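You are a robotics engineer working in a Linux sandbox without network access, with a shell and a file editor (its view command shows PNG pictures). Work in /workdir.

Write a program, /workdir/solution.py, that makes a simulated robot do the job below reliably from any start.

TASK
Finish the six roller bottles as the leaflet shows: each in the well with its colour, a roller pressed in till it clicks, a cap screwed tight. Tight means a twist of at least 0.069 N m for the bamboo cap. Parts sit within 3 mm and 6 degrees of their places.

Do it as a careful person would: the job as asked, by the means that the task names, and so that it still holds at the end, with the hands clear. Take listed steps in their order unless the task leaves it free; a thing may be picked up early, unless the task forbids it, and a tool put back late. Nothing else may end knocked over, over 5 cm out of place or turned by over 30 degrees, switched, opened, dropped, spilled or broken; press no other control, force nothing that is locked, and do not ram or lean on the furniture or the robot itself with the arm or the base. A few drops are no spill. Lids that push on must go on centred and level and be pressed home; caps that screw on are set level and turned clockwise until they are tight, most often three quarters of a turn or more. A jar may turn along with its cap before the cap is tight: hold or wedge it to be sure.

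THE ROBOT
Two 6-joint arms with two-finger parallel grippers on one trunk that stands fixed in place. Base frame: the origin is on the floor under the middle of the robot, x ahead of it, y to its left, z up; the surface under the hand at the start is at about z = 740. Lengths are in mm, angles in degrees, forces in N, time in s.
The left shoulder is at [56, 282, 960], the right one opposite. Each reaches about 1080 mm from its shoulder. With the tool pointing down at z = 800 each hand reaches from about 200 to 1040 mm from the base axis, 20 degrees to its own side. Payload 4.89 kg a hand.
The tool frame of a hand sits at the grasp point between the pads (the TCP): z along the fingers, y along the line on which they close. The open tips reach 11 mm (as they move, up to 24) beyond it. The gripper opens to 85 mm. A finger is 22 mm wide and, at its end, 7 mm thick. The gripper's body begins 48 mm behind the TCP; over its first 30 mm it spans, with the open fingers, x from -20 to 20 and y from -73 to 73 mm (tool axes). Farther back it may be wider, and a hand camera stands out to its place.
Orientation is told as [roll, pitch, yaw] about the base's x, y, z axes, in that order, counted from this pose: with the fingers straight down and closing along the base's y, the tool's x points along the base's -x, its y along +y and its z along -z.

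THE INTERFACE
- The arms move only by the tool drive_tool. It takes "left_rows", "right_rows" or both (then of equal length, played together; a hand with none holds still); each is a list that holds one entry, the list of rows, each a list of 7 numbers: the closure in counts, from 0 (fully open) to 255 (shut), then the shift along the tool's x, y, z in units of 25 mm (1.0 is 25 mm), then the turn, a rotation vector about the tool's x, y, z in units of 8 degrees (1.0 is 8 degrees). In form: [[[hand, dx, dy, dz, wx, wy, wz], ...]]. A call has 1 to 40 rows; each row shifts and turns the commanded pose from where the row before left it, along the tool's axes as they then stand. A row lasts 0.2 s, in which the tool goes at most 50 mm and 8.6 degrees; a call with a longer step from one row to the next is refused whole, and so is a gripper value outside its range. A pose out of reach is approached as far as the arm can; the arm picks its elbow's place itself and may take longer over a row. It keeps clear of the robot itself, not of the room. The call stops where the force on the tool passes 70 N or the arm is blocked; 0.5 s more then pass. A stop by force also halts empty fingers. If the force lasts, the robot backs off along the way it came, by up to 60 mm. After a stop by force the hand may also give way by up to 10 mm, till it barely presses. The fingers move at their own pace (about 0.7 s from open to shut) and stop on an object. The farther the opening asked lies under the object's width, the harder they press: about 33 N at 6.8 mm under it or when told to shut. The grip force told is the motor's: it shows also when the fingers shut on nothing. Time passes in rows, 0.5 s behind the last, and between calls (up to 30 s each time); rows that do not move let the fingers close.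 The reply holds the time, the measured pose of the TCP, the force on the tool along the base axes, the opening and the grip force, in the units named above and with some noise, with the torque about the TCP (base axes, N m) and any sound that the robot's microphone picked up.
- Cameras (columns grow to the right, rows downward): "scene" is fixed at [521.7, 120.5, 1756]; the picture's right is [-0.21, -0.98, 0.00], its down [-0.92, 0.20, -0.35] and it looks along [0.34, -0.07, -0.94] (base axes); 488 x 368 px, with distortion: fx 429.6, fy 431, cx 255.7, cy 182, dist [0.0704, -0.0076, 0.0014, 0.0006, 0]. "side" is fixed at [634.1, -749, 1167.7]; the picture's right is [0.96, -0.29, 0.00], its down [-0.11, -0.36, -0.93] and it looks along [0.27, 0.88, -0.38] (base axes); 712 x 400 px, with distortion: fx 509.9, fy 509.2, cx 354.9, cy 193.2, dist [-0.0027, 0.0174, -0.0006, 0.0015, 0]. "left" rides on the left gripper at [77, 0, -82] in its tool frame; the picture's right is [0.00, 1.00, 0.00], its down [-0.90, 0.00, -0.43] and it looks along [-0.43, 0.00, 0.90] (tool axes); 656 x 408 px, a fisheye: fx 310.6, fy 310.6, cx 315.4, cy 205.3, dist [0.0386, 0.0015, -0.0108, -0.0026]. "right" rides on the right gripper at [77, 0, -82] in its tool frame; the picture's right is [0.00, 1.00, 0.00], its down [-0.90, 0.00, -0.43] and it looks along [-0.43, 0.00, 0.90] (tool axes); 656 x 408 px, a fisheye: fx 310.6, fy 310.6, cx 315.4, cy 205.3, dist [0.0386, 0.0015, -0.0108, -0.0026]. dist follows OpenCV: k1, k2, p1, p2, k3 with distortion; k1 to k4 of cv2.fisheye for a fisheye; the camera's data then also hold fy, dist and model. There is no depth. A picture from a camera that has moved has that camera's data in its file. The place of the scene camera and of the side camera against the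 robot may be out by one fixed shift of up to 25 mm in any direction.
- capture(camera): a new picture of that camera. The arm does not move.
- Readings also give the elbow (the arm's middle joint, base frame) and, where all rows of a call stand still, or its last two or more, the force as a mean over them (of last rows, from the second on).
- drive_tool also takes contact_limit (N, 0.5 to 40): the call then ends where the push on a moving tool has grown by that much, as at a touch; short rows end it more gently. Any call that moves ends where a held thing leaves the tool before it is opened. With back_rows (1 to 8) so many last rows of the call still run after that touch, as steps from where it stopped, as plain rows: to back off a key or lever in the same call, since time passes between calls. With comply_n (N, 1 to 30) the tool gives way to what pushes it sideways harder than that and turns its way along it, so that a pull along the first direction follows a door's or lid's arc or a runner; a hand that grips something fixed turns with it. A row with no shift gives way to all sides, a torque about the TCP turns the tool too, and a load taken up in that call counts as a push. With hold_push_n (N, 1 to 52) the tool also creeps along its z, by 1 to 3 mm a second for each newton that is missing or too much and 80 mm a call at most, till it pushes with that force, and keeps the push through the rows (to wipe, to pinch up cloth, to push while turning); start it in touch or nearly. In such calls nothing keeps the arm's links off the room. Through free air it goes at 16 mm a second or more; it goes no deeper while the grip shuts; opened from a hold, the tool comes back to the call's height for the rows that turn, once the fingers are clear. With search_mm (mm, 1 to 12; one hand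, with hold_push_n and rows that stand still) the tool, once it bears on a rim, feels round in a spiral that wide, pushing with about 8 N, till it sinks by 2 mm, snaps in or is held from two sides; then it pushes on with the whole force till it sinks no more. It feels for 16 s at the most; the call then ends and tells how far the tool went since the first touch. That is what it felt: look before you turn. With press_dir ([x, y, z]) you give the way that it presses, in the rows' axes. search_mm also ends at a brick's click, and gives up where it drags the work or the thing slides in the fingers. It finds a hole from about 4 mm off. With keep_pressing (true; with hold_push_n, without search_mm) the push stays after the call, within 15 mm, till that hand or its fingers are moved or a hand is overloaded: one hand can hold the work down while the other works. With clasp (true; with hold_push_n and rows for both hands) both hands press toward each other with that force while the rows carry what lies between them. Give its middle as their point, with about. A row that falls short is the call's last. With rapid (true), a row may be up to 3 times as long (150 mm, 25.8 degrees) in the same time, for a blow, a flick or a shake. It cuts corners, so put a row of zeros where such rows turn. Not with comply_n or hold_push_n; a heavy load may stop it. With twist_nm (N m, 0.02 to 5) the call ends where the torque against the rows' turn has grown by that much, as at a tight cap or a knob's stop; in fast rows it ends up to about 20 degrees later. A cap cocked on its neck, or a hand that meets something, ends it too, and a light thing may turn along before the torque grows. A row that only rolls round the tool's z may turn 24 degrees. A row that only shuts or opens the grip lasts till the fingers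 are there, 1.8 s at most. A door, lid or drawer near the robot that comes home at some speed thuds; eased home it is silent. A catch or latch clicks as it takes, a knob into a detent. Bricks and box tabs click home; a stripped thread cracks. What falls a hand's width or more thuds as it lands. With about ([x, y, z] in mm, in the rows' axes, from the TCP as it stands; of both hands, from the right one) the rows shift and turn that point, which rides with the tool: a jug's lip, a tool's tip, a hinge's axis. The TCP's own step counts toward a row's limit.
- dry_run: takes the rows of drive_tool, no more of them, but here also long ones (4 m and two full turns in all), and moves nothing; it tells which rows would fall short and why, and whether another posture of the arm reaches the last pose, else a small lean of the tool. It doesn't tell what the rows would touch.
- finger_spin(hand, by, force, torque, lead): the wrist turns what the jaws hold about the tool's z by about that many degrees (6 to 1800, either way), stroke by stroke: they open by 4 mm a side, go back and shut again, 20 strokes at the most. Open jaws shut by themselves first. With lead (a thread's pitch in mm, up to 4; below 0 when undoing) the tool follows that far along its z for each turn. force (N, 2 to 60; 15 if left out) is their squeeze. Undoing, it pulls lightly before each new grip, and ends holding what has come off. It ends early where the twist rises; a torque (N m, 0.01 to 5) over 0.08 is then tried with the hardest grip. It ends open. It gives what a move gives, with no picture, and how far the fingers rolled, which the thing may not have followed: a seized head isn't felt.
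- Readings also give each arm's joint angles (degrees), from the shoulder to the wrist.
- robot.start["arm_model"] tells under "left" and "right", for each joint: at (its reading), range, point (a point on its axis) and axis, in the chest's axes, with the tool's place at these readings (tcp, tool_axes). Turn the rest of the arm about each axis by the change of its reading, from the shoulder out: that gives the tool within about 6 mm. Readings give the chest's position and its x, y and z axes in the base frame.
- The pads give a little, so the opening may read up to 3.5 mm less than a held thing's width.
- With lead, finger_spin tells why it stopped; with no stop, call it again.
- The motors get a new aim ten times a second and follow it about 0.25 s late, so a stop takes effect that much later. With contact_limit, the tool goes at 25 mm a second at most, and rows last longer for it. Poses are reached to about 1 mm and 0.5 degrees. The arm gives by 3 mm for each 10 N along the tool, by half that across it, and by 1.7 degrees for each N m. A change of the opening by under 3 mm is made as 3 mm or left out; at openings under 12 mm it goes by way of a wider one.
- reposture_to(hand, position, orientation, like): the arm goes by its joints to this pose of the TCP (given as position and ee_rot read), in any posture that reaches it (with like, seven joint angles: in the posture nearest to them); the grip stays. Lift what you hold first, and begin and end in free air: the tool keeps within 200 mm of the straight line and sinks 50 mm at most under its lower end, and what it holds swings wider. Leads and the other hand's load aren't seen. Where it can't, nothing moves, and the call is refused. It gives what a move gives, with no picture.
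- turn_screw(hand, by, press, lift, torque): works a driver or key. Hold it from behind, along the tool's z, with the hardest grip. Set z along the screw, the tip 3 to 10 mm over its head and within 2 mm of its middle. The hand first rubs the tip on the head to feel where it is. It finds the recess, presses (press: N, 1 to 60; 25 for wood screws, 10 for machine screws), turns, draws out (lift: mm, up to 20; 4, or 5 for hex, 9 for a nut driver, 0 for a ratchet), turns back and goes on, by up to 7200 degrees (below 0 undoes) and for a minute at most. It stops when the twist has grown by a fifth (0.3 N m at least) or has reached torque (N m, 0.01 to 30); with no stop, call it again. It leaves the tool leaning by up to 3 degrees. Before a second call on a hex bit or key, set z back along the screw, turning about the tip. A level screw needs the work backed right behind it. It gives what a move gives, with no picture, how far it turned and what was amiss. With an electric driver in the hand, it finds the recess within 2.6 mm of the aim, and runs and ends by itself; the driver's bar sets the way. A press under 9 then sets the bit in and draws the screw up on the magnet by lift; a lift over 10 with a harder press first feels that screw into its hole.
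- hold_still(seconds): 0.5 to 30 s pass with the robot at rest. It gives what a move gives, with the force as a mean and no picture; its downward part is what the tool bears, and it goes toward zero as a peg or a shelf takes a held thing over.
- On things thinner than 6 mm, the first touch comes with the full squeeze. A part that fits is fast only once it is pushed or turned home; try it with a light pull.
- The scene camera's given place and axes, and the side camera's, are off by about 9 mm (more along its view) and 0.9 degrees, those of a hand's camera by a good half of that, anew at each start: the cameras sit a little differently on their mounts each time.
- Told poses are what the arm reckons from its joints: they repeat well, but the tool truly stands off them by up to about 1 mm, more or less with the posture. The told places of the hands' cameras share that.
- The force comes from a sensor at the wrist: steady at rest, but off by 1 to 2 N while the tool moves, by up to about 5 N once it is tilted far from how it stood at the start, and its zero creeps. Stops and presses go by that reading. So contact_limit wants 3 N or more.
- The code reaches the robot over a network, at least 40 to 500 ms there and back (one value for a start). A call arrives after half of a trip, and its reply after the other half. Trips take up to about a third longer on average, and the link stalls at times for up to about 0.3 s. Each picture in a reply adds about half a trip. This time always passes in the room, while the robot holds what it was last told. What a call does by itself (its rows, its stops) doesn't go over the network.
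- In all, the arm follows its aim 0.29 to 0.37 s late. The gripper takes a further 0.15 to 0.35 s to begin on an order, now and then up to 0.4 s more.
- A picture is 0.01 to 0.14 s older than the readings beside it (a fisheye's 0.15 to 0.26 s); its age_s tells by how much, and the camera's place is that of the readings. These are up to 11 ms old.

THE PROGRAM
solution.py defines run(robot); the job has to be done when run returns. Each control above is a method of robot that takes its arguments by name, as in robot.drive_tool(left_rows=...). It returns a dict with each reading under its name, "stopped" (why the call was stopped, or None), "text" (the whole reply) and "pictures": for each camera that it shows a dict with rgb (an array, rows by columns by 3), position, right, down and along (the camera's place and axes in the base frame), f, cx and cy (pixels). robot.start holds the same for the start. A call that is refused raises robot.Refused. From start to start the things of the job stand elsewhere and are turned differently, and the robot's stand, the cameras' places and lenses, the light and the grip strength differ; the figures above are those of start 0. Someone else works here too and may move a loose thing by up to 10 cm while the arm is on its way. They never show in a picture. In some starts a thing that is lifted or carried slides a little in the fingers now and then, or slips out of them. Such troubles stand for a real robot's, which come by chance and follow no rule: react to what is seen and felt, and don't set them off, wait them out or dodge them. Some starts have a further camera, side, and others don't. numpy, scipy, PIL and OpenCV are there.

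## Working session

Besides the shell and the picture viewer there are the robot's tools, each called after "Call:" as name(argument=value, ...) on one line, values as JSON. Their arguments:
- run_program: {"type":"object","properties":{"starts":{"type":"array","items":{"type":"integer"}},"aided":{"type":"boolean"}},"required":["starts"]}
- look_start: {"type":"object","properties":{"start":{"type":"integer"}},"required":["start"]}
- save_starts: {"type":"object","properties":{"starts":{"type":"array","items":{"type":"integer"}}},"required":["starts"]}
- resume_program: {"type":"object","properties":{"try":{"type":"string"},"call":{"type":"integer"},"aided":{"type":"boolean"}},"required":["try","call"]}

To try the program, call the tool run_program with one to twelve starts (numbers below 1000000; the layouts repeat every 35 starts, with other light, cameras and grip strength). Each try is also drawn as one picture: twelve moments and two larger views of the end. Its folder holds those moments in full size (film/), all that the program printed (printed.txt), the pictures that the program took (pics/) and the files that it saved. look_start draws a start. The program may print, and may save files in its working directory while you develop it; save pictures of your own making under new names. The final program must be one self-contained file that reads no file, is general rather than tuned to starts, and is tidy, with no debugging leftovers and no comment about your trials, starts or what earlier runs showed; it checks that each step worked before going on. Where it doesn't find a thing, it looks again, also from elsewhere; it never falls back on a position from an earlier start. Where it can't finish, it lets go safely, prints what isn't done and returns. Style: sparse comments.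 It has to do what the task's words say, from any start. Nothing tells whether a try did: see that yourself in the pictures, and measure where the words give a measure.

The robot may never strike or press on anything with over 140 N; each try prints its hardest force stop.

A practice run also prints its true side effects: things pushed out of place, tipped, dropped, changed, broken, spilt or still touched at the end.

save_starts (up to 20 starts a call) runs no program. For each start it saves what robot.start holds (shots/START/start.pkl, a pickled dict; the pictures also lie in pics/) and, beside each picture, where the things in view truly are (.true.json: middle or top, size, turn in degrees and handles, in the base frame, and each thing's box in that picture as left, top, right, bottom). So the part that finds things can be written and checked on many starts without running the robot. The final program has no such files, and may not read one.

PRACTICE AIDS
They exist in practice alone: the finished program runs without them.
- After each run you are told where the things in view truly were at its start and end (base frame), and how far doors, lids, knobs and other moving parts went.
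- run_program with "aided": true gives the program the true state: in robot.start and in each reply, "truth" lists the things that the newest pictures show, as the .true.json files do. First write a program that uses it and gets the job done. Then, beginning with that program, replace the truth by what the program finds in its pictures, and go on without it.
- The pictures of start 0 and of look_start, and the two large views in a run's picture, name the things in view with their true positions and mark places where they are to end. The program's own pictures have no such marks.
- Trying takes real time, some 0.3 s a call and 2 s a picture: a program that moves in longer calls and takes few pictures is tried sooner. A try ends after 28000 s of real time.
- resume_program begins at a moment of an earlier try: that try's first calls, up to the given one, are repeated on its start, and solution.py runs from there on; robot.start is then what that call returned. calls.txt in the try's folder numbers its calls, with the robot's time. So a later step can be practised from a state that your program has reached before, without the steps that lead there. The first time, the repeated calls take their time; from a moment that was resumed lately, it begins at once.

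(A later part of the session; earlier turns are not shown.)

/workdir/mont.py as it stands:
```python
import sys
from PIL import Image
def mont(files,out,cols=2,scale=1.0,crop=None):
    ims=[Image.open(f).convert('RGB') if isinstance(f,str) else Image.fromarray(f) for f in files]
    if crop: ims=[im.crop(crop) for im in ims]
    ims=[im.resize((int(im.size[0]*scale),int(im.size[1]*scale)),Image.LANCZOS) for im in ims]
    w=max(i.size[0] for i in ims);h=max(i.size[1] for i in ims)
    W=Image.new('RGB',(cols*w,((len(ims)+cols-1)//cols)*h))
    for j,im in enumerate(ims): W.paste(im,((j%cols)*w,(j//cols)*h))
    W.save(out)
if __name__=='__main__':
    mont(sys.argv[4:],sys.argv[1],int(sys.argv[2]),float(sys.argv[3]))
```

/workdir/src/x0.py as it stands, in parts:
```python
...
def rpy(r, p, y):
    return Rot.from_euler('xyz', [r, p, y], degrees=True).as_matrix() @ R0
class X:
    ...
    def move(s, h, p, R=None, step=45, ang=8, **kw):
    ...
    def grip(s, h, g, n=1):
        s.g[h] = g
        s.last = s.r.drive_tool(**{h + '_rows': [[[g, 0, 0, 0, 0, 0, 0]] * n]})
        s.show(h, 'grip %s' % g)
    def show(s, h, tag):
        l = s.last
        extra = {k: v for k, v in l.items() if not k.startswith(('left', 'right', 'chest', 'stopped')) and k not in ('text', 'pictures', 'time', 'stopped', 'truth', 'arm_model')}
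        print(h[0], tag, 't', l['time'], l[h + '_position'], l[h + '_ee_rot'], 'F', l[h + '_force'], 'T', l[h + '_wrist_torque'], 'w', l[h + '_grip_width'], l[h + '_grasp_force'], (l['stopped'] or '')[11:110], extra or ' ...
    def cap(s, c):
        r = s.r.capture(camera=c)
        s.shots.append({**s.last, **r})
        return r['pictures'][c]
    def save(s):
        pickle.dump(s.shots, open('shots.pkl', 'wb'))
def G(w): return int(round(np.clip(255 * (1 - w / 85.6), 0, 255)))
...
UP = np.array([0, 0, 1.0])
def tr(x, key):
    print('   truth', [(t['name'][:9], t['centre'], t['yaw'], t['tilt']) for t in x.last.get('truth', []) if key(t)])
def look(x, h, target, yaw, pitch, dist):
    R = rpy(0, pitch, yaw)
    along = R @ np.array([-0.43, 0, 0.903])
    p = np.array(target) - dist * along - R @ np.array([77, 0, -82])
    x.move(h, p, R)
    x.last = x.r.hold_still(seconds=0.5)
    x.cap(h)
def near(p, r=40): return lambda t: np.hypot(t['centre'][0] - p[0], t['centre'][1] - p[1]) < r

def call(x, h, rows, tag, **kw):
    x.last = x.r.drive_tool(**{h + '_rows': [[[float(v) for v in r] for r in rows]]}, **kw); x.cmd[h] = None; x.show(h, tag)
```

View /workdir/v/a.png

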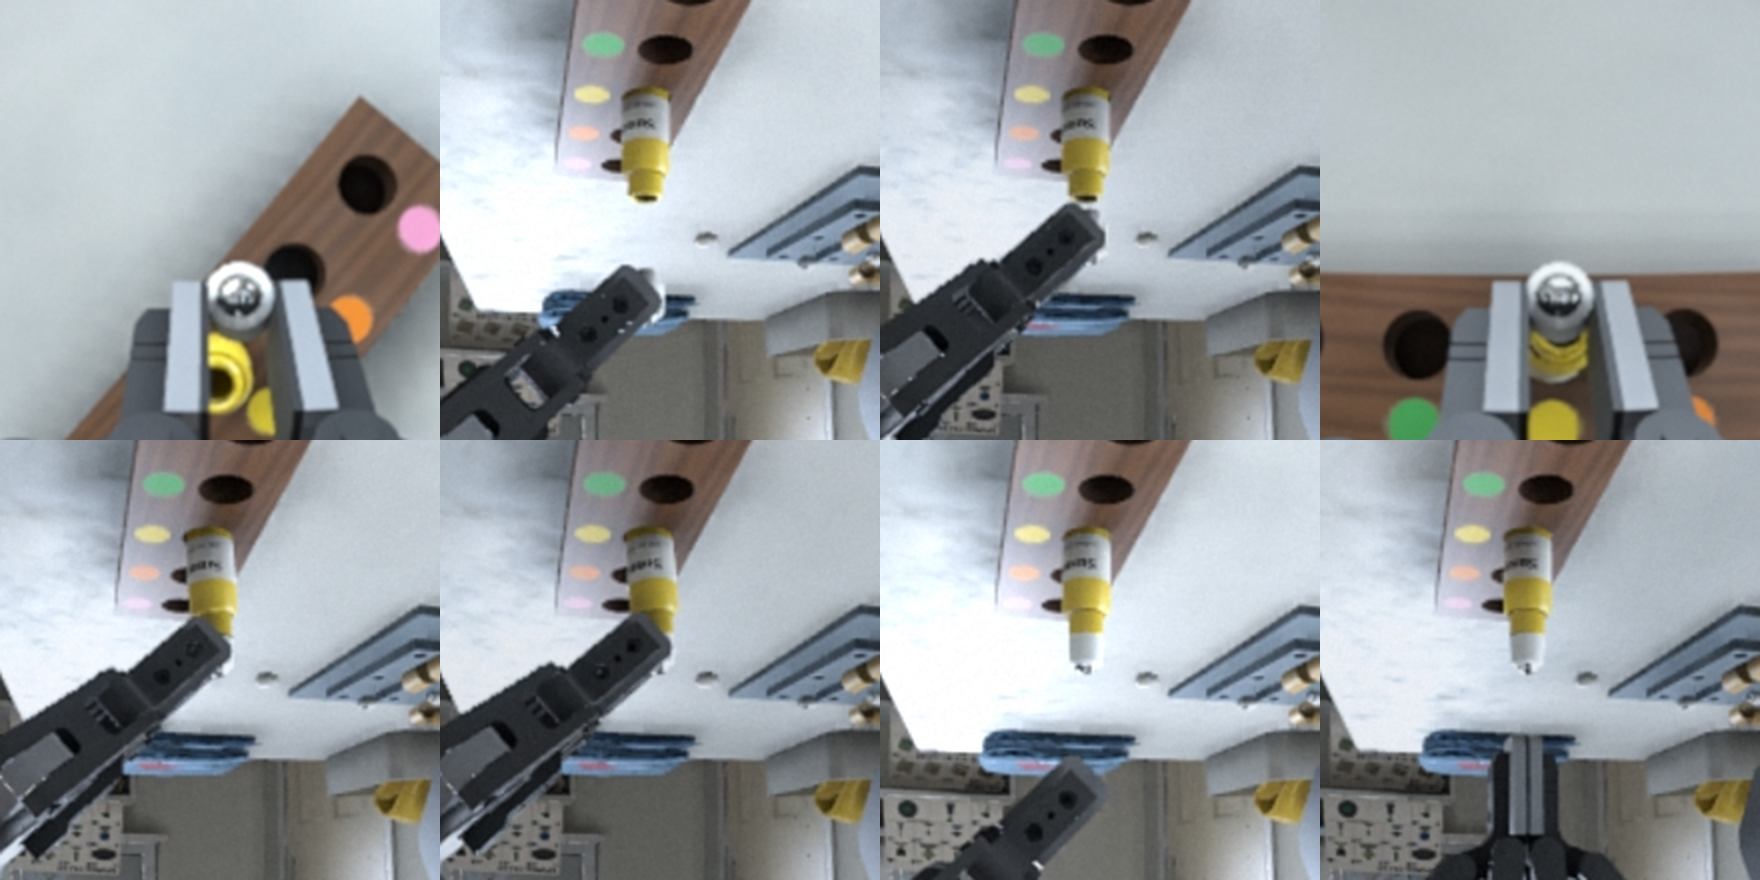

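```bash
cd /workdir
cat src/x0.py > solution.py; cat >> solution.py <<'EOF'
def run(robot):
    x = X(robot); L, Rr = 'left', 'right'
    w = np.array([587, 59.5, 0.]); nr = lambda t: near(w)(t) and 'steel' not in t['name']
    u = np.array([-np.sin(np.radians(7)), np.cos(np.radians(7)), 0])
    c = np.array([864, -156, 758.5]); nc = near(c, 20)
    R = rpy(0, 45, 97)
    x.g[Rr] = G(34)
    p = c + 5 * u - 9 * UP - R @ np.array([-11, 0, 24.3])
    x.move(Rr, p + 40 * UP, R); x.cap(Rr)
    x.move(Rr, p, R, contact_limit=5); x.grip(Rr, 255); tr(x, nc)
    x.move(Rr, p + 120 * UP, R); x.cap(Rr); tr(x, nc)
    off = R.T @ (c - p)
    R2 = rpy(0, -45, 10)
    x.move(Rr, w + 850 * UP - R2 @ off, R2); tr(x, nr); x.cap(Rr)
    look(x, L, w + 810 * UP, -80, -45, 300)
    x.move(Rr, w + 812 * UP - R2 @ off + [1, 1, 0], R2, step=2, contact_limit=4); tr(x, nr); x.cap(L); x.cap(Rr)
    x.grip(Rr, G(34)); tr(x, nr)
    x.move(Rr, w + 870 * UP - R2 @ off, R2); tr(x, nr); x.cap(L)
    R = rpy(0, 0, 180)
    x.move(Rr, w + 880 * UP, rpy(0, 0, 90)); x.move(Rr, w + 880 * UP, R); x.move(Rr, w + 842 * UP, R); x.grip(Rr, 255); tr(x, nr)
    for i in range(8):
        call(x, Rr, [[255, 0, 0, 0, 0, 0, 1]] * 5, 'turn', hold_push_n=5); tr(x, nr)
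    x.cap(L)
    x.last = robot.finger_spin(hand=Rr, by=720, force=30, torque=0.15, lead=2); x.show(Rr, 'spin'); tr(x, nr); print(x.last['stopped'])
    x.cap(L)
    x.save()
EOF
tail -1 runs/007_start0/calls.txt
```

```text
64 116.7 s capture
```

Call:
resume_program(try="007_start0", call=64, aided=true)

```text
start 0: the program ran to its end; ended at 226 s after 32 calls; force stops 0; side effects: none; picture: runs/008_start0/film.png
truly, at the start (base frame, mm): bottle block middle [855.0, 126.0, 752.0], turned -19.0 degrees; purple roller bottle middle [885.0, 331.0, 780.0], turned 93.0 degrees; blue roller bottle middle [983.0, 301.0, 780.0], turned 77.0 degrees; green roller bottle middle [987.0, 493.0, 780.0], turned -130.0 degrees; yellow roller bottle middle [873.0, 258.0, 772.0], turned -92.0 degrees; orange roller bottle middle [969.0, 409.0, 780.0], turned 159.0 degrees; pink roller bottle middle [924.0, 283.0, 780.0], turned 11.0 degrees; steel roller middle [664.0, -104.0, 747.0], turned -166.0 degrees; bamboo cap middle [864.0, -156.0, 758.0], turned 7.0 degrees; steel roller middle [694.0, -222.0, 747.0], turned 106.0 degrees; bamboo cap middle [812.0, -110.0, 758.0], turned -1.0 degrees; steel roller middle [806.0, -35.0, 747.0], turned 66.0 degrees; bamboo cap middle [937.0, -329.0, 750.0], turned -96.0 degrees; steel roller middle [1070.0, -187.0, 747.0], turned -159.0 degrees; bamboo cap middle [981.0, -243.0, 758.0], turned 114.0 degrees; steel roller middle [872.0, -229.0, 755.0], turned 84.0 degrees
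truly, at the end (base frame, mm): bottle block middle [580.0, 79.0, 752.0], turned -90.0 degrees; purple roller bottle middle [885.0, 331.0, 780.0], turned 93.0 degrees; blue roller bottle middle [983.0, 301.0, 780.0], turned 77.0 degrees; green roller bottle middle [987.0, 493.0, 780.0], turned -130.0 degrees; yellow roller bottle middle [587.0, 60.0, 778.0], turned -49.0 degrees; orange roller bottle middle [969.0, 409.0, 780.0], turned 159.0 degrees; pink roller bottle middle [924.0, 283.0, 780.0], turned 11.0 degrees; steel roller middle [587.0, 60.0, 814.0], turned 7.0 degrees; bamboo cap middle [656.0, 24.0, 750.0], turned -145.0 degrees; steel roller middle [694.0, -222.0, 747.0], turned 106.0 degrees; bamboo cap middle [812.0, -110.0, 758.0], turned -1.0 degrees; steel roller middle [806.0, -35.0, 747.0], turned 66.0 degrees; bamboo cap middle [937.0, -329.0, 750.0], turned -96.0 degrees; steel roller middle [1070.0, -187.0, 747.0], turned -159.0 degrees; bamboo cap middle [981.0, -243.0, 758.0], turned 114.0 degrees; steel roller middle [872.0, -229.0, 755.0], turned 84.0 degrees
0.1, 90.1] F [-0.1, 0.2, 0.0] T [-0.04, -0.01, -0.01] w 34.0 0.1  
r move e[0.1 0.3 0. ] t 147.1 [587.1, 59.8, 880.0] [0.2, 0.2, 180.0] F [0.2, 0.5, -0.2] T [-0.07, 0.04, -0.02] w 34.0 0.1  
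r move e[ 0.2  0.6 -0.4] t 148.2 [587.2, 60.1, 841.6] [0.2, 0.2, 179.9] F [0.2, 0.6, 0.2] T [-0.09, 0.04, 0.01] w 34.0 0.0  
r grip 255 t 149.8 [587.2, 60.0, 841.8] [0.2, 0.2, 179.9] F [0.2, 0.4, 0.4] T [-0.07, 0.05, 0.01] w 12.8 32.8  
   truth [('bottle bl', [580.0, 80.0, 752.0], -90.0, 0), ('yellow ro', [587.0, 60.0, 778.0], -138.0, 0)]
r turn t 151.6 [587.1, 60.0, 841.8] [0.0, 0.4, 139.9] F [0.4, -0.6, 3.9] T [-0.09, 0.05, 0.02] w 12.8 33.2  
   truth [('bottle bl', [580.0, 80.0, 752.0], -90.0, 0), ('yellow ro', [587.0, 60.0, 778.0], -177.0, 0)]
r turn t 153.5 [587.0, 60.2, 841.7] [0.0, 0.3, 100.1] F [-0.3, -0.2, 4.1] T [-0.07, 0.17, 0.01] w 12.8 33.3  
   truth [('bottle bl', [580.0, 80.0, 752.0], -90.0, 0), ('yellow ro', [588.0, 61.0, 778.0], 152.0, 0)]
r turn t 155.3 [586.7, 60.3, 841.7] [0.1, 0.4, 60.0] F [-0.4, -0.6, 4.4] T [-0.03, 0.1, 0.02] w 12.8 32.5  
   truth [('bottle bl', [580.0, 80.0, 752.0], -90.0, 0), ('yellow ro', [588.0, 61.0, 778.0], 121.0, 0)]
r turn t 157.1 [586.8, 60.2, 841.7] [-0.2, 0.1, 20.1] F [-0.6, -0.3, 4.3] T [-0.05, 0.1, 0.01] w 12.8 32.7  
   truth [('bottle bl', [580.0, 80.0, 752.0], -90.0, 0), ('yellow ro', [588.0, 60.0, 778.0], 90.0, 0)]
r turn t 158.9 [586.8, 59.9, 841.7] [0.0, -0.1, -19.9] F [-0.1, 1.0, 3.8] T [-0.05, -0.04, 0.0] w 12.8 33.0  
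   truth [('bottle bl', [580.0, 80.0, 752.0], -90.0, 0), ('yellow ro', [588.0, 60.0, 778.0], 57.0, 0)]
r turn t 160.8 [587.0, 59.9, 841.7] [0.1, 0.0, -59.8] F [-0.1, 1.4, 4.4] T [-0.12, 0.07, 0.02] w 12.8 32.0  
   truth [('bottle bl', [580.0, 80.0, 752.0], -90.0, 0), ('yellow ro', [588.0, 60.0, 778.0], 25.0, 0)]
r turn t 162.6 [587.5, 60.0, 841.7] [-0.1, -0.1, -100.0] F [-0.6, -0.2, 4.7] T [-0.12, 0.05, 0.01] w 12.8 32.8  
   truth [('bottle bl', [580.0, 80.0, 752.0], -90.0, 0), ('yellow ro', [588.0, 59.0, 778.0], -12.0, 0)]
r turn t 164.4 [587.0, 60.3, 841.7] [-0.1, -0.1, -140.0] F [-1.0, 0.0, 6.8] T [-0.17, 0.14, 0.01] w 12.8 33.0  
   truth [('bottle bl', [580.0, 80.0, 752.0], -90.0, 0), ('yellow ro', [587.0, 60.0, 778.0], -50.0, 0)]
r spin t 225.3 [586.1, 58.9, 842.9] [-0.9, -0.1, 40.1] F [0.1, 0.3, 0.2] T [-0.06, 0.04, -0.01] w 20.4 0.1  {'fingers rolled': 720.0, 'strokes': 6}
   truth [('bottle bl', [580.0, 79.0, 752.0], -90.0, 0), ('yellow ro', [587.0, 60.0, 778.0], -49.0, 0)]
None
```

```bash
cd /workdir && sed -n '1,16p' runs/008_start0/printed.txt | cut -c1-260; python3 -c "
from mont import mont;import glob
f=sorted(glob.glob('runs/008_start0/pics/*.png'))
mont(f[1:7],'v/a.png',6,1.4,crop=(215,110,435,360))"
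```

```text
r move e[ 0.2 -1.1  0.1] t 121.0 [862.4, -142.8, 814.6] [-0.3, 44.9, 96.8] F [-1.1, 0.7, -0.3] T [-0.13, -0.1, 0.09] w 34.0 0.1  
r move e[ 0.2 -1.1  6.2] t 123.9 [862.4, -142.8, 780.7] [-0.1, 45.0, 96.9] F [-0.9, 0.3, 1.2] T [-0.08, -0.08, 0.12] w 34.0 0.1 row 1 (right hand): the force on the tool changed by as much as was asked; the commanded pose now l 
r grip 255 t 125.5 [862.3, -142.7, 780.7] [-0.1, 45.0, 96.9] F [-1.6, 0.8, 0.4] T [-0.09, -0.12, 0.15] w 20.0 33.0  
   truth [('bamboo ca', [864.0, -156.0, 758.0], 7.0, 90)]
r move e[-0.3 -0.8 -0.3] t 126.9 [861.9, -142.5, 894.2] [-0.1, 44.9, 96.9] F [-1.1, 0.2, -0.3] T [-0.1, -0.1, 0.1] w 20.0 33.2  
   truth [('bamboo ca', [864.0, -156.0, 872.0], 7.0, 89)]
r move e[-0.1 -0.7  0.5] t 131.1 [571.2, 56.0, 864.9] [0.5, -45.1, 9.7] F [-1.5, -1.1, -0.5] T [0.12, -0.18, 0.08] w 20.0 32.5  
   truth [('bottle bl', [580.0, 80.0, 752.0], -90.0, 0), ('yellow ro', [587.0, 60.0, 778.0], -138.0, 0), ('bamboo ca', [595.0, 60.0, 853.0], -126.0, 1)]
l move e[-0.6 -0.6 -0.2] t 133.2 [556.8, 226.7, 906.6] [0.2, -44.9, -80.0] F [1.8, 3.6, -1.2] T [-0.48, 0.12, -0.21] w 84.8 0.2  
r move e[-0.8 -1.9 26.1] t 137.3 [571.5, 55.8, 852.5] [0.4, -45.0, 9.8] F [-1.4, -0.7, -0.1] T [0.06, -0.19, 0.0] w 20.0 32.7 row 9 (right hand): the force on the tool changed by as much as was asked; the commanded pose now l 
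   truth [('bottle bl', [580.0, 80.0, 752.0], -90.0, 0), ('yellow ro', [587.0, 60.0, 778.0], -138.0, 0), ('bamboo ca', [595.0, 60.0, 840.0], -126.0, 1)]
r grip 154 t 139.3 [571.6, 55.8, 852.5] [0.4, -45.0, 9.8] F [-1.5, -0.6, -0.4] T [0.06, -0.19, 0.0] w 34.0 0.0  
   truth [('bottle bl', [580.0, 80.0, 752.0], -90.0, 0), ('yellow ro', [587.0, 60.0, 778.0], -138.0, 0)]
r move e[-0.3  0.3 -0.1] t 140.3 [571.0, 57.0, 884.3] [-0.3, -44.8, 10.3] F [-1.4, -0.8, -0.6] T [0.06, -0.2, 0.03] w 34.0 0.0  
   truth [('bottle bl', [580.0, 80.0, 752.0], -90.0, 0), ('yellow ro', [587.0, 60.0, 778.0], -138.0, 0)]
r move e[-0.1  0.2  0.1] t 143.9 [586.9, 59.7, 880.1] [0.0, 0.1, 90.1] F [-0.1, 0.2, 0.0] T [-0.04, -0.01, -0.01] w 34.0 0.1  
```

View /workdir/v/a.png

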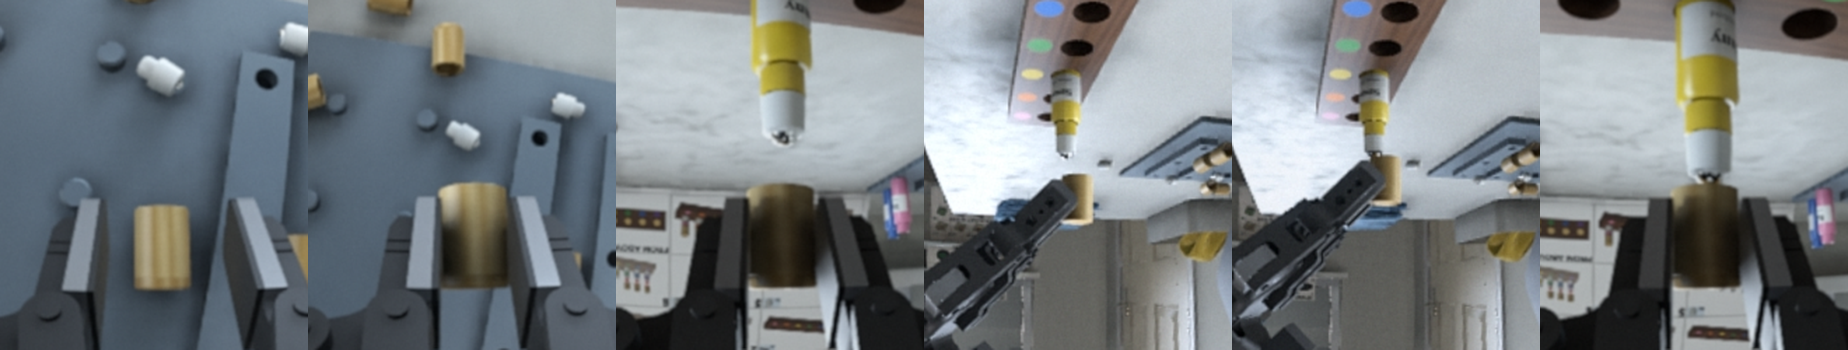

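```bash
cd /workdir && cat src/x0.py > solution.py; cat >> solution.py <<'EOF'
def run(robot):
    x = X(robot); L, Rr = 'left', 'right'
    w = np.array([587, 59.5, 0.]); nr = lambda t: near(w)(t) and t['name'][0] in 'yb' and 'block' not in t['name']
    c = np.array([864, -156, 758.5])
    R = rpy(0, 45, 97); x.g[Rr] = 255
    off = R.T @ (c - [862.3, -142.7, 780.7])
    R2 = rpy(0, -45, 10)
    x.move(Rr, w + 850 * UP - R2 @ off, R2)
    look(x, L, w + 810 * UP, -80, -45, 300)
    x.move(Rr, w + 812 * UP - R2 @ off + [1, 1, 0], R2, step=2, contact_limit=4); tr(x, nr); x.cap(L); x.cap(Rr)
    x.grip(Rr, G(34)); tr(x, nr)
    x.move(Rr, w + 870 * UP - R2 @ off, R2); x.cap(L)
    R = rpy(0, 0, 180)
    x.move(Rr, w + 880 * UP, rpy(0, 0, 90)); x.move(Rr, w + 880 * UP, R); x.move(Rr, w + 838 * UP, R); x.grip(Rr, 255); tr(x, nr)
    for i in range(5):
        call(x, Rr, [[255, 0, 0, 0, 0, 0, 1]] * 8, 'turn', hold_push_n=10); tr(x, nr)
    x.cap(L)
    for F in (25, 45):
        x.grip(Rr, G(30)); call(x, Rr, [[G(30), 0, 0, 0, 0, 0, -2.5]] * 16, 'back'); x.grip(Rr, 255)
        for i in range(4):
            call(x, Rr, [[255, 0, 0, 0, 0, 0, 1]] * 10, 'turn', hold_push_n=F); tr(x, nr)
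    x.cap(L)
    x.save()
EOF
sed -n 65,72p runs/008_start0/calls.txt; head -3 runs/008_start0/calls.txt
```

```text
65 121.0 s drive_tool
66 121.2 s capture
67 123.9 s drive_tool
68 125.5 s drive_tool
69 126.9 s drive_tool
70 127.2 s capture
71 131.1 s drive_tool
72 131.3 s capture
1 1.6 s drive_tool
2 4.2 s drive_tool
3 5.6 s drive_tool
```

Call:
resume_program(try="008_start0", call=69, aided=true)

```text
start 0: the program ran to its end; ended at 202 s after 35 calls; force stops 0; side effects: roll block is still touched; roll bottle3 is still touched; roll cap0 is still touched; picture: runs/009_start0/film.png
truly, at the start (base frame, mm): bottle block middle [855.0, 126.0, 752.0], turned -19.0 degrees; purple roller bottle middle [885.0, 331.0, 780.0], turned 93.0 degrees; blue roller bottle middle [983.0, 301.0, 780.0], turned 77.0 degrees; green roller bottle middle [987.0, 493.0, 780.0], turned -130.0 degrees; yellow roller bottle middle [873.0, 258.0, 772.0], turned -92.0 degrees; orange roller bottle middle [969.0, 409.0, 780.0], turned 159.0 degrees; pink roller bottle middle [924.0, 283.0, 780.0], turned 11.0 degrees; steel roller middle [664.0, -104.0, 747.0], turned -166.0 degrees; bamboo cap middle [864.0, -156.0, 758.0], turned 7.0 degrees; steel roller middle [694.0, -222.0, 747.0], turned 106.0 degrees; bamboo cap middle [812.0, -110.0, 758.0], turned -1.0 degrees; steel roller middle [806.0, -35.0, 747.0], turned 66.0 degrees; bamboo cap middle [937.0, -329.0, 750.0], turned -96.0 degrees; steel roller middle [1070.0, -187.0, 747.0], turned -159.0 degrees; bamboo cap middle [981.0, -243.0, 758.0], turned 114.0 degrees; steel roller middle [872.0, -229.0, 755.0], turned 84.0 degrees
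truly, at the end (base frame, mm): bottle block middle [581.0, 80.0, 752.0], turned -90.0 degrees; purple roller bottle middle [885.0, 331.0, 780.0], turned 93.0 degrees; blue roller bottle middle [983.0, 301.0, 780.0], turned 77.0 degrees; green roller bottle middle [987.0, 493.0, 780.0], turned -130.0 degrees; yellow roller bottle middle [589.0, 60.0, 778.0], turned -12.0 degrees; orange roller bottle middle [969.0, 409.0, 780.0], turned 159.0 degrees; pink roller bottle middle [924.0, 283.0, 780.0], turned 11.0 degrees; steel roller middle [589.0, 59.0, 814.0], turned 92.0 degrees; bamboo cap middle [589.0, 59.0, 815.0], turned 0.0 degrees; steel roller middle [694.0, -222.0, 747.0], turned 106.0 degrees; bamboo cap middle [812.0, -110.0, 758.0], turned -1.0 degrees; steel roller middle [806.0, -35.0, 747.0], turned 66.0 degrees; bamboo cap middle [937.0, -329.0, 750.0], turned -96.0 degrees; steel roller middle [1070.0, -187.0, 747.0], turned -159.0 degrees; bamboo cap middle [981.0, -243.0, 758.0], turned 114.0 degrees; steel roller middle [872.0, -229.0, 755.0], turned 84.0 degrees
 [('yellow ro', [588.0, 60.0, 778.0], -146.0, 1), ('bamboo ca', [589.0, 61.0, 818.0], -86.0, 1)]
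r grip 166 t 165.6 [587.4, 60.3, 835.5] [-0.1, -0.5, -139.8] F [0.2, 0.5, 0.3] T [-0.08, 0.03, 0.0] w 29.2 0.1  
r back t 169.6 [587.4, 60.2, 831.2] [0.0, 0.0, -179.7] F [0.3, 0.5, 0.3] T [-0.07, 0.05, -0.01] w 29.2 0.1  
r grip 255 t 171.1 [587.4, 60.2, 831.3] [0.0, 0.0, -179.8] F [0.0, 0.8, 0.1] T [-0.1, 0.01, -0.01] w 20.4 33.0  
r turn t 173.9 [587.8, 60.1, 827.1] [-0.2, 0.1, 100.3] F [-3.0, -4.6, 24.5] T [-0.16, 0.25, 0.02] w 20.0 32.5  
   truth [('yellow ro', [589.0, 60.0, 778.0], -147.0, 0), ('bamboo ca', [588.0, 60.0, 818.0], -157.0, 0)]
r turn t 176.7 [587.6, 60.3, 826.5] [0.0, -0.3, 20.3] F [-1.7, -2.0, 23.7] T [-0.03, 0.11, 0.01] w 20.0 32.6  
   truth [('yellow ro', [589.0, 60.0, 778.0], -147.0, 0), ('bamboo ca', [589.0, 60.0, 817.0], 124.0, 0)]
r turn t 179.6 [587.6, 60.6, 826.0] [0.1, 0.1, -59.9] F [-1.9, -1.4, 23.1] T [-0.28, -0.01, 0.02] w 20.0 32.7  
   truth [('yellow ro', [589.0, 60.0, 778.0], -148.0, 0), ('bamboo ca', [589.0, 60.0, 816.0], 44.0, 0)]
r turn t 182.4 [587.9, 60.4, 825.0] [-0.1, 0.2, -139.5] F [-1.7, -1.5, 23.6] T [-0.18, 0.1, 0.01] w 20.0 33.0  
   truth [('yellow ro', [589.0, 60.0, 778.0], -148.0, 0), ('bamboo ca', [589.0, 60.0, 816.0], -36.0, 0)]
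r grip 166 t 184.3 [587.7, 60.3, 825.0] [-0.1, 0.2, -139.6] F [0.1, 0.6, -0.3] T [-0.09, 0.03, 0.0] w 30.0 0.0  
r back t 188.3 [586.7, 60.1, 812.6] [-0.1, -0.1, -179.6] F [0.2, 0.2, -0.1] T [-0.04, 0.05, 0.0] w 30.0 0.0  
r grip 255 t 189.7 [586.7, 60.0, 812.6] [0.0, -0.1, -179.7] F [0.1, 0.1, 0.0] T [-0.04, 0.03, -0.01] w 20.0 32.8  
r turn t 192.5 [588.1, 60.1, 788.4] [-0.2, -0.2, 100.3] F [-6.2, -7.3, 36.4] T [-0.11, 0.31, 0.07] w 20.4 32.4  
   truth [('yellow ro', [589.0, 60.0, 778.0], -161.0, 0), ('bamboo ca', [588.0, 60.0, 815.0], -121.0, 0)]
r turn t 195.6 [588.9, 60.7, 787.9] [0.1, -0.3, 20.8] F [-5.1, -6.6, 43.7] T [-0.1, 0.17, 0.33] w 20.4 32.0  
   truth [('yellow ro', [589.0, 60.0, 778.0], 148.0, 1), ('bamboo ca', [589.0, 61.0, 815.0], 160.0, 1)]
r turn t 198.4 [589.4, 58.8, 787.8] [-0.1, -0.6, -59.2] F [-5.9, -12.4, 46.9] T [-0.35, 0.18, 0.34] w 20.4 32.1  
   truth [('yellow ro', [589.0, 60.0, 778.0], 68.0, 1), ('bamboo ca', [590.0, 59.0, 815.0], 80.0, 2)]
r turn t 201.2 [588.3, 59.7, 787.5] [-0.1, 0.0, -139.0] F [-7.1, -8.9, 44.6] T [-0.2, 0.51, 0.43] w 20.4 32.4  
   truth [('yellow ro', [589.0, 60.0, 778.0], -12.0, 1), ('bamboo ca', [589.0, 59.0, 815.0], 0.0, 1)]
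```

```bash
cd /workdir && sed -n '3,22p' runs/009_start0/printed.txt | cut -c1-200
```

```text
r move e[ 0.1 -1.1  7.3] t 138.6 [566.2, 55.6, 832.7] [0.0, -45.1, 10.0] F [-1.5, -0.6, -0.1] T [0.08, -0.21, 0.04] w 20.0 33.2 row 19 (right hand): the force on the tool changed by as much as was ask
   truth [('yellow ro', [589.0, 59.0, 778.0], -138.0, 1), ('bamboo ca', [589.0, 59.0, 820.0], -126.0, 1)]
r grip 154 t 140.6 [566.3, 55.5, 832.7] [0.0, -45.1, 10.0] F [-1.6, -0.8, -0.5] T [0.07, -0.22, 0.04] w 34.0 0.1  
   truth [('yellow ro', [589.0, 59.0, 778.0], -138.0, 0), ('bamboo ca', [589.0, 59.0, 820.0], -126.0, 0)]
r move e[0.3 0.2 0.1] t 141.8 [565.4, 55.9, 883.5] [0.0, -45.1, 10.0] F [-1.1, -0.7, -0.7] T [0.06, -0.18, 0.02] w 34.0 0.2  
r move e[0.2 0.  0.3] t 145.4 [587.2, 59.5, 880.3] [0.2, 0.2, 90.3] F [0.0, 0.4, -0.1] T [-0.07, 0.0, -0.01] w 34.0 0.0  
r move e[ 0.4  0.1 -0.7] t 148.7 [587.4, 59.6, 879.3] [0.3, -0.2, -179.7] F [0.1, 0.2, 0.2] T [-0.05, 0.03, -0.01] w 34.0 0.1  
r move e[ 0.6  0.5 -0.5] t 149.7 [587.6, 60.0, 837.5] [0.3, -0.2, -179.8] F [0.1, 0.8, -0.3] T [-0.12, 0.03, 0.0] w 34.0 0.2  
r grip 255 t 151.1 [587.5, 60.0, 837.8] [0.3, -0.2, -179.8] F [0.1, 0.8, 0.1] T [-0.12, 0.04, 0.0] w 20.4 32.8  
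   truth [('yellow ro', [589.0, 59.0, 778.0], -138.0, 1), ('bamboo ca', [589.0, 60.0, 820.0], -126.0, 1)]
r turn t 153.6 [587.8, 60.2, 837.3] [0.1, 0.1, 116.2] F [-1.7, -1.3, 11.3] T [-0.09, 0.14, 0.0] w 20.4 32.6  
   truth [('yellow ro', [589.0, 59.0, 778.0], -140.0, 0), ('bamboo ca', [589.0, 60.0, 820.0], 170.0, 0)]
r turn t 156.0 [587.9, 60.3, 836.7] [-0.2, 0.1, 52.3] F [0.4, -0.6, 10.2] T [-0.2, 0.06, 0.01] w 20.4 32.5  
   truth [('yellow ro', [588.0, 59.0, 778.0], -141.0, 0), ('bamboo ca', [588.0, 60.0, 819.0], 106.0, 0)]
r turn t 158.6 [588.2, 60.1, 836.3] [-0.2, 0.0, -11.9] F [0.5, -1.2, 9.8] T [-0.2, -0.02, 0.01] w 20.4 33.3  
   truth [('yellow ro', [588.0, 60.0, 778.0], -143.0, 0), ('bamboo ca', [588.0, 60.0, 819.0], 42.0, 0)]
r turn t 161.0 [587.4, 59.8, 835.9] [-0.1, -0.2, -75.8] F [-0.7, -1.1, 8.8] T [-0.11, 0.08, 0.0] w 20.4 33.0  
   truth [('yellow ro', [588.0, 60.0, 778.0], -144.0, 0), ('bamboo ca', [588.0, 60.0, 819.0], -22.0, 0)]
r turn t 163.5 [587.4, 60.3, 835.5] [-0.1, -0.5, -139.8] F [-1.5, -0.7, 8.8] T [-0.14, 0.08, 0.02] w 20.4 33.0  
   truth [('yellow ro', [588.0, 60.0, 778.0], -146.0, 1), ('bamboo ca', [589.0, 61.0, 818.0], -86.0, 1)]
```

```bash
cd /workdir
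cat > t4.py <<'EOF'
import pickle,numpy as np,cv2
from mont import mont
ims=[]
for s in range(35):
    p=pickle.load(open(f'shots/{s}/start.pkl','rb'))['pictures']['scene']
    xs=np.arange(1300,330,-4.);ys=np.arange(850,-800,-4.)
    P=np.stack([*np.meshgrid(xs,ys,indexing='ij'),np.full((len(xs),len(ys)),742.)],-1)
    q=(P-p['position'])@np.array([p['right'],p['down'],p['along']]).T
    a=q[...,:2]/q[...,2:];r=(a**2).sum(-1,keepdims=True);a=a*(1+p['dist'][0]*r+p['dist'][1]*r*r)
    m=(a*[p['f'],p['fy']]+[p['cx'],p['cy']]).astype(np.float32)
    im=cv2.remap(p['rgb'],m[...,0],m[...,1],cv2.INTER_LINEAR)
    for x in (500,700,1000,1200): im[int((1300-x)/4),::4]=(255,0,0)
    for y in (-500,0,500): im[::4,int((850-y)/4)]=(255,0,0)
    cv2.putText(im,str(s),(5,235),0,0.6,(0,255,0),2)
    ims.append(im)
mont(ims,'v/a.png',5,0.96)
EOF
python3 t4.py
```

```text
(no output)
```

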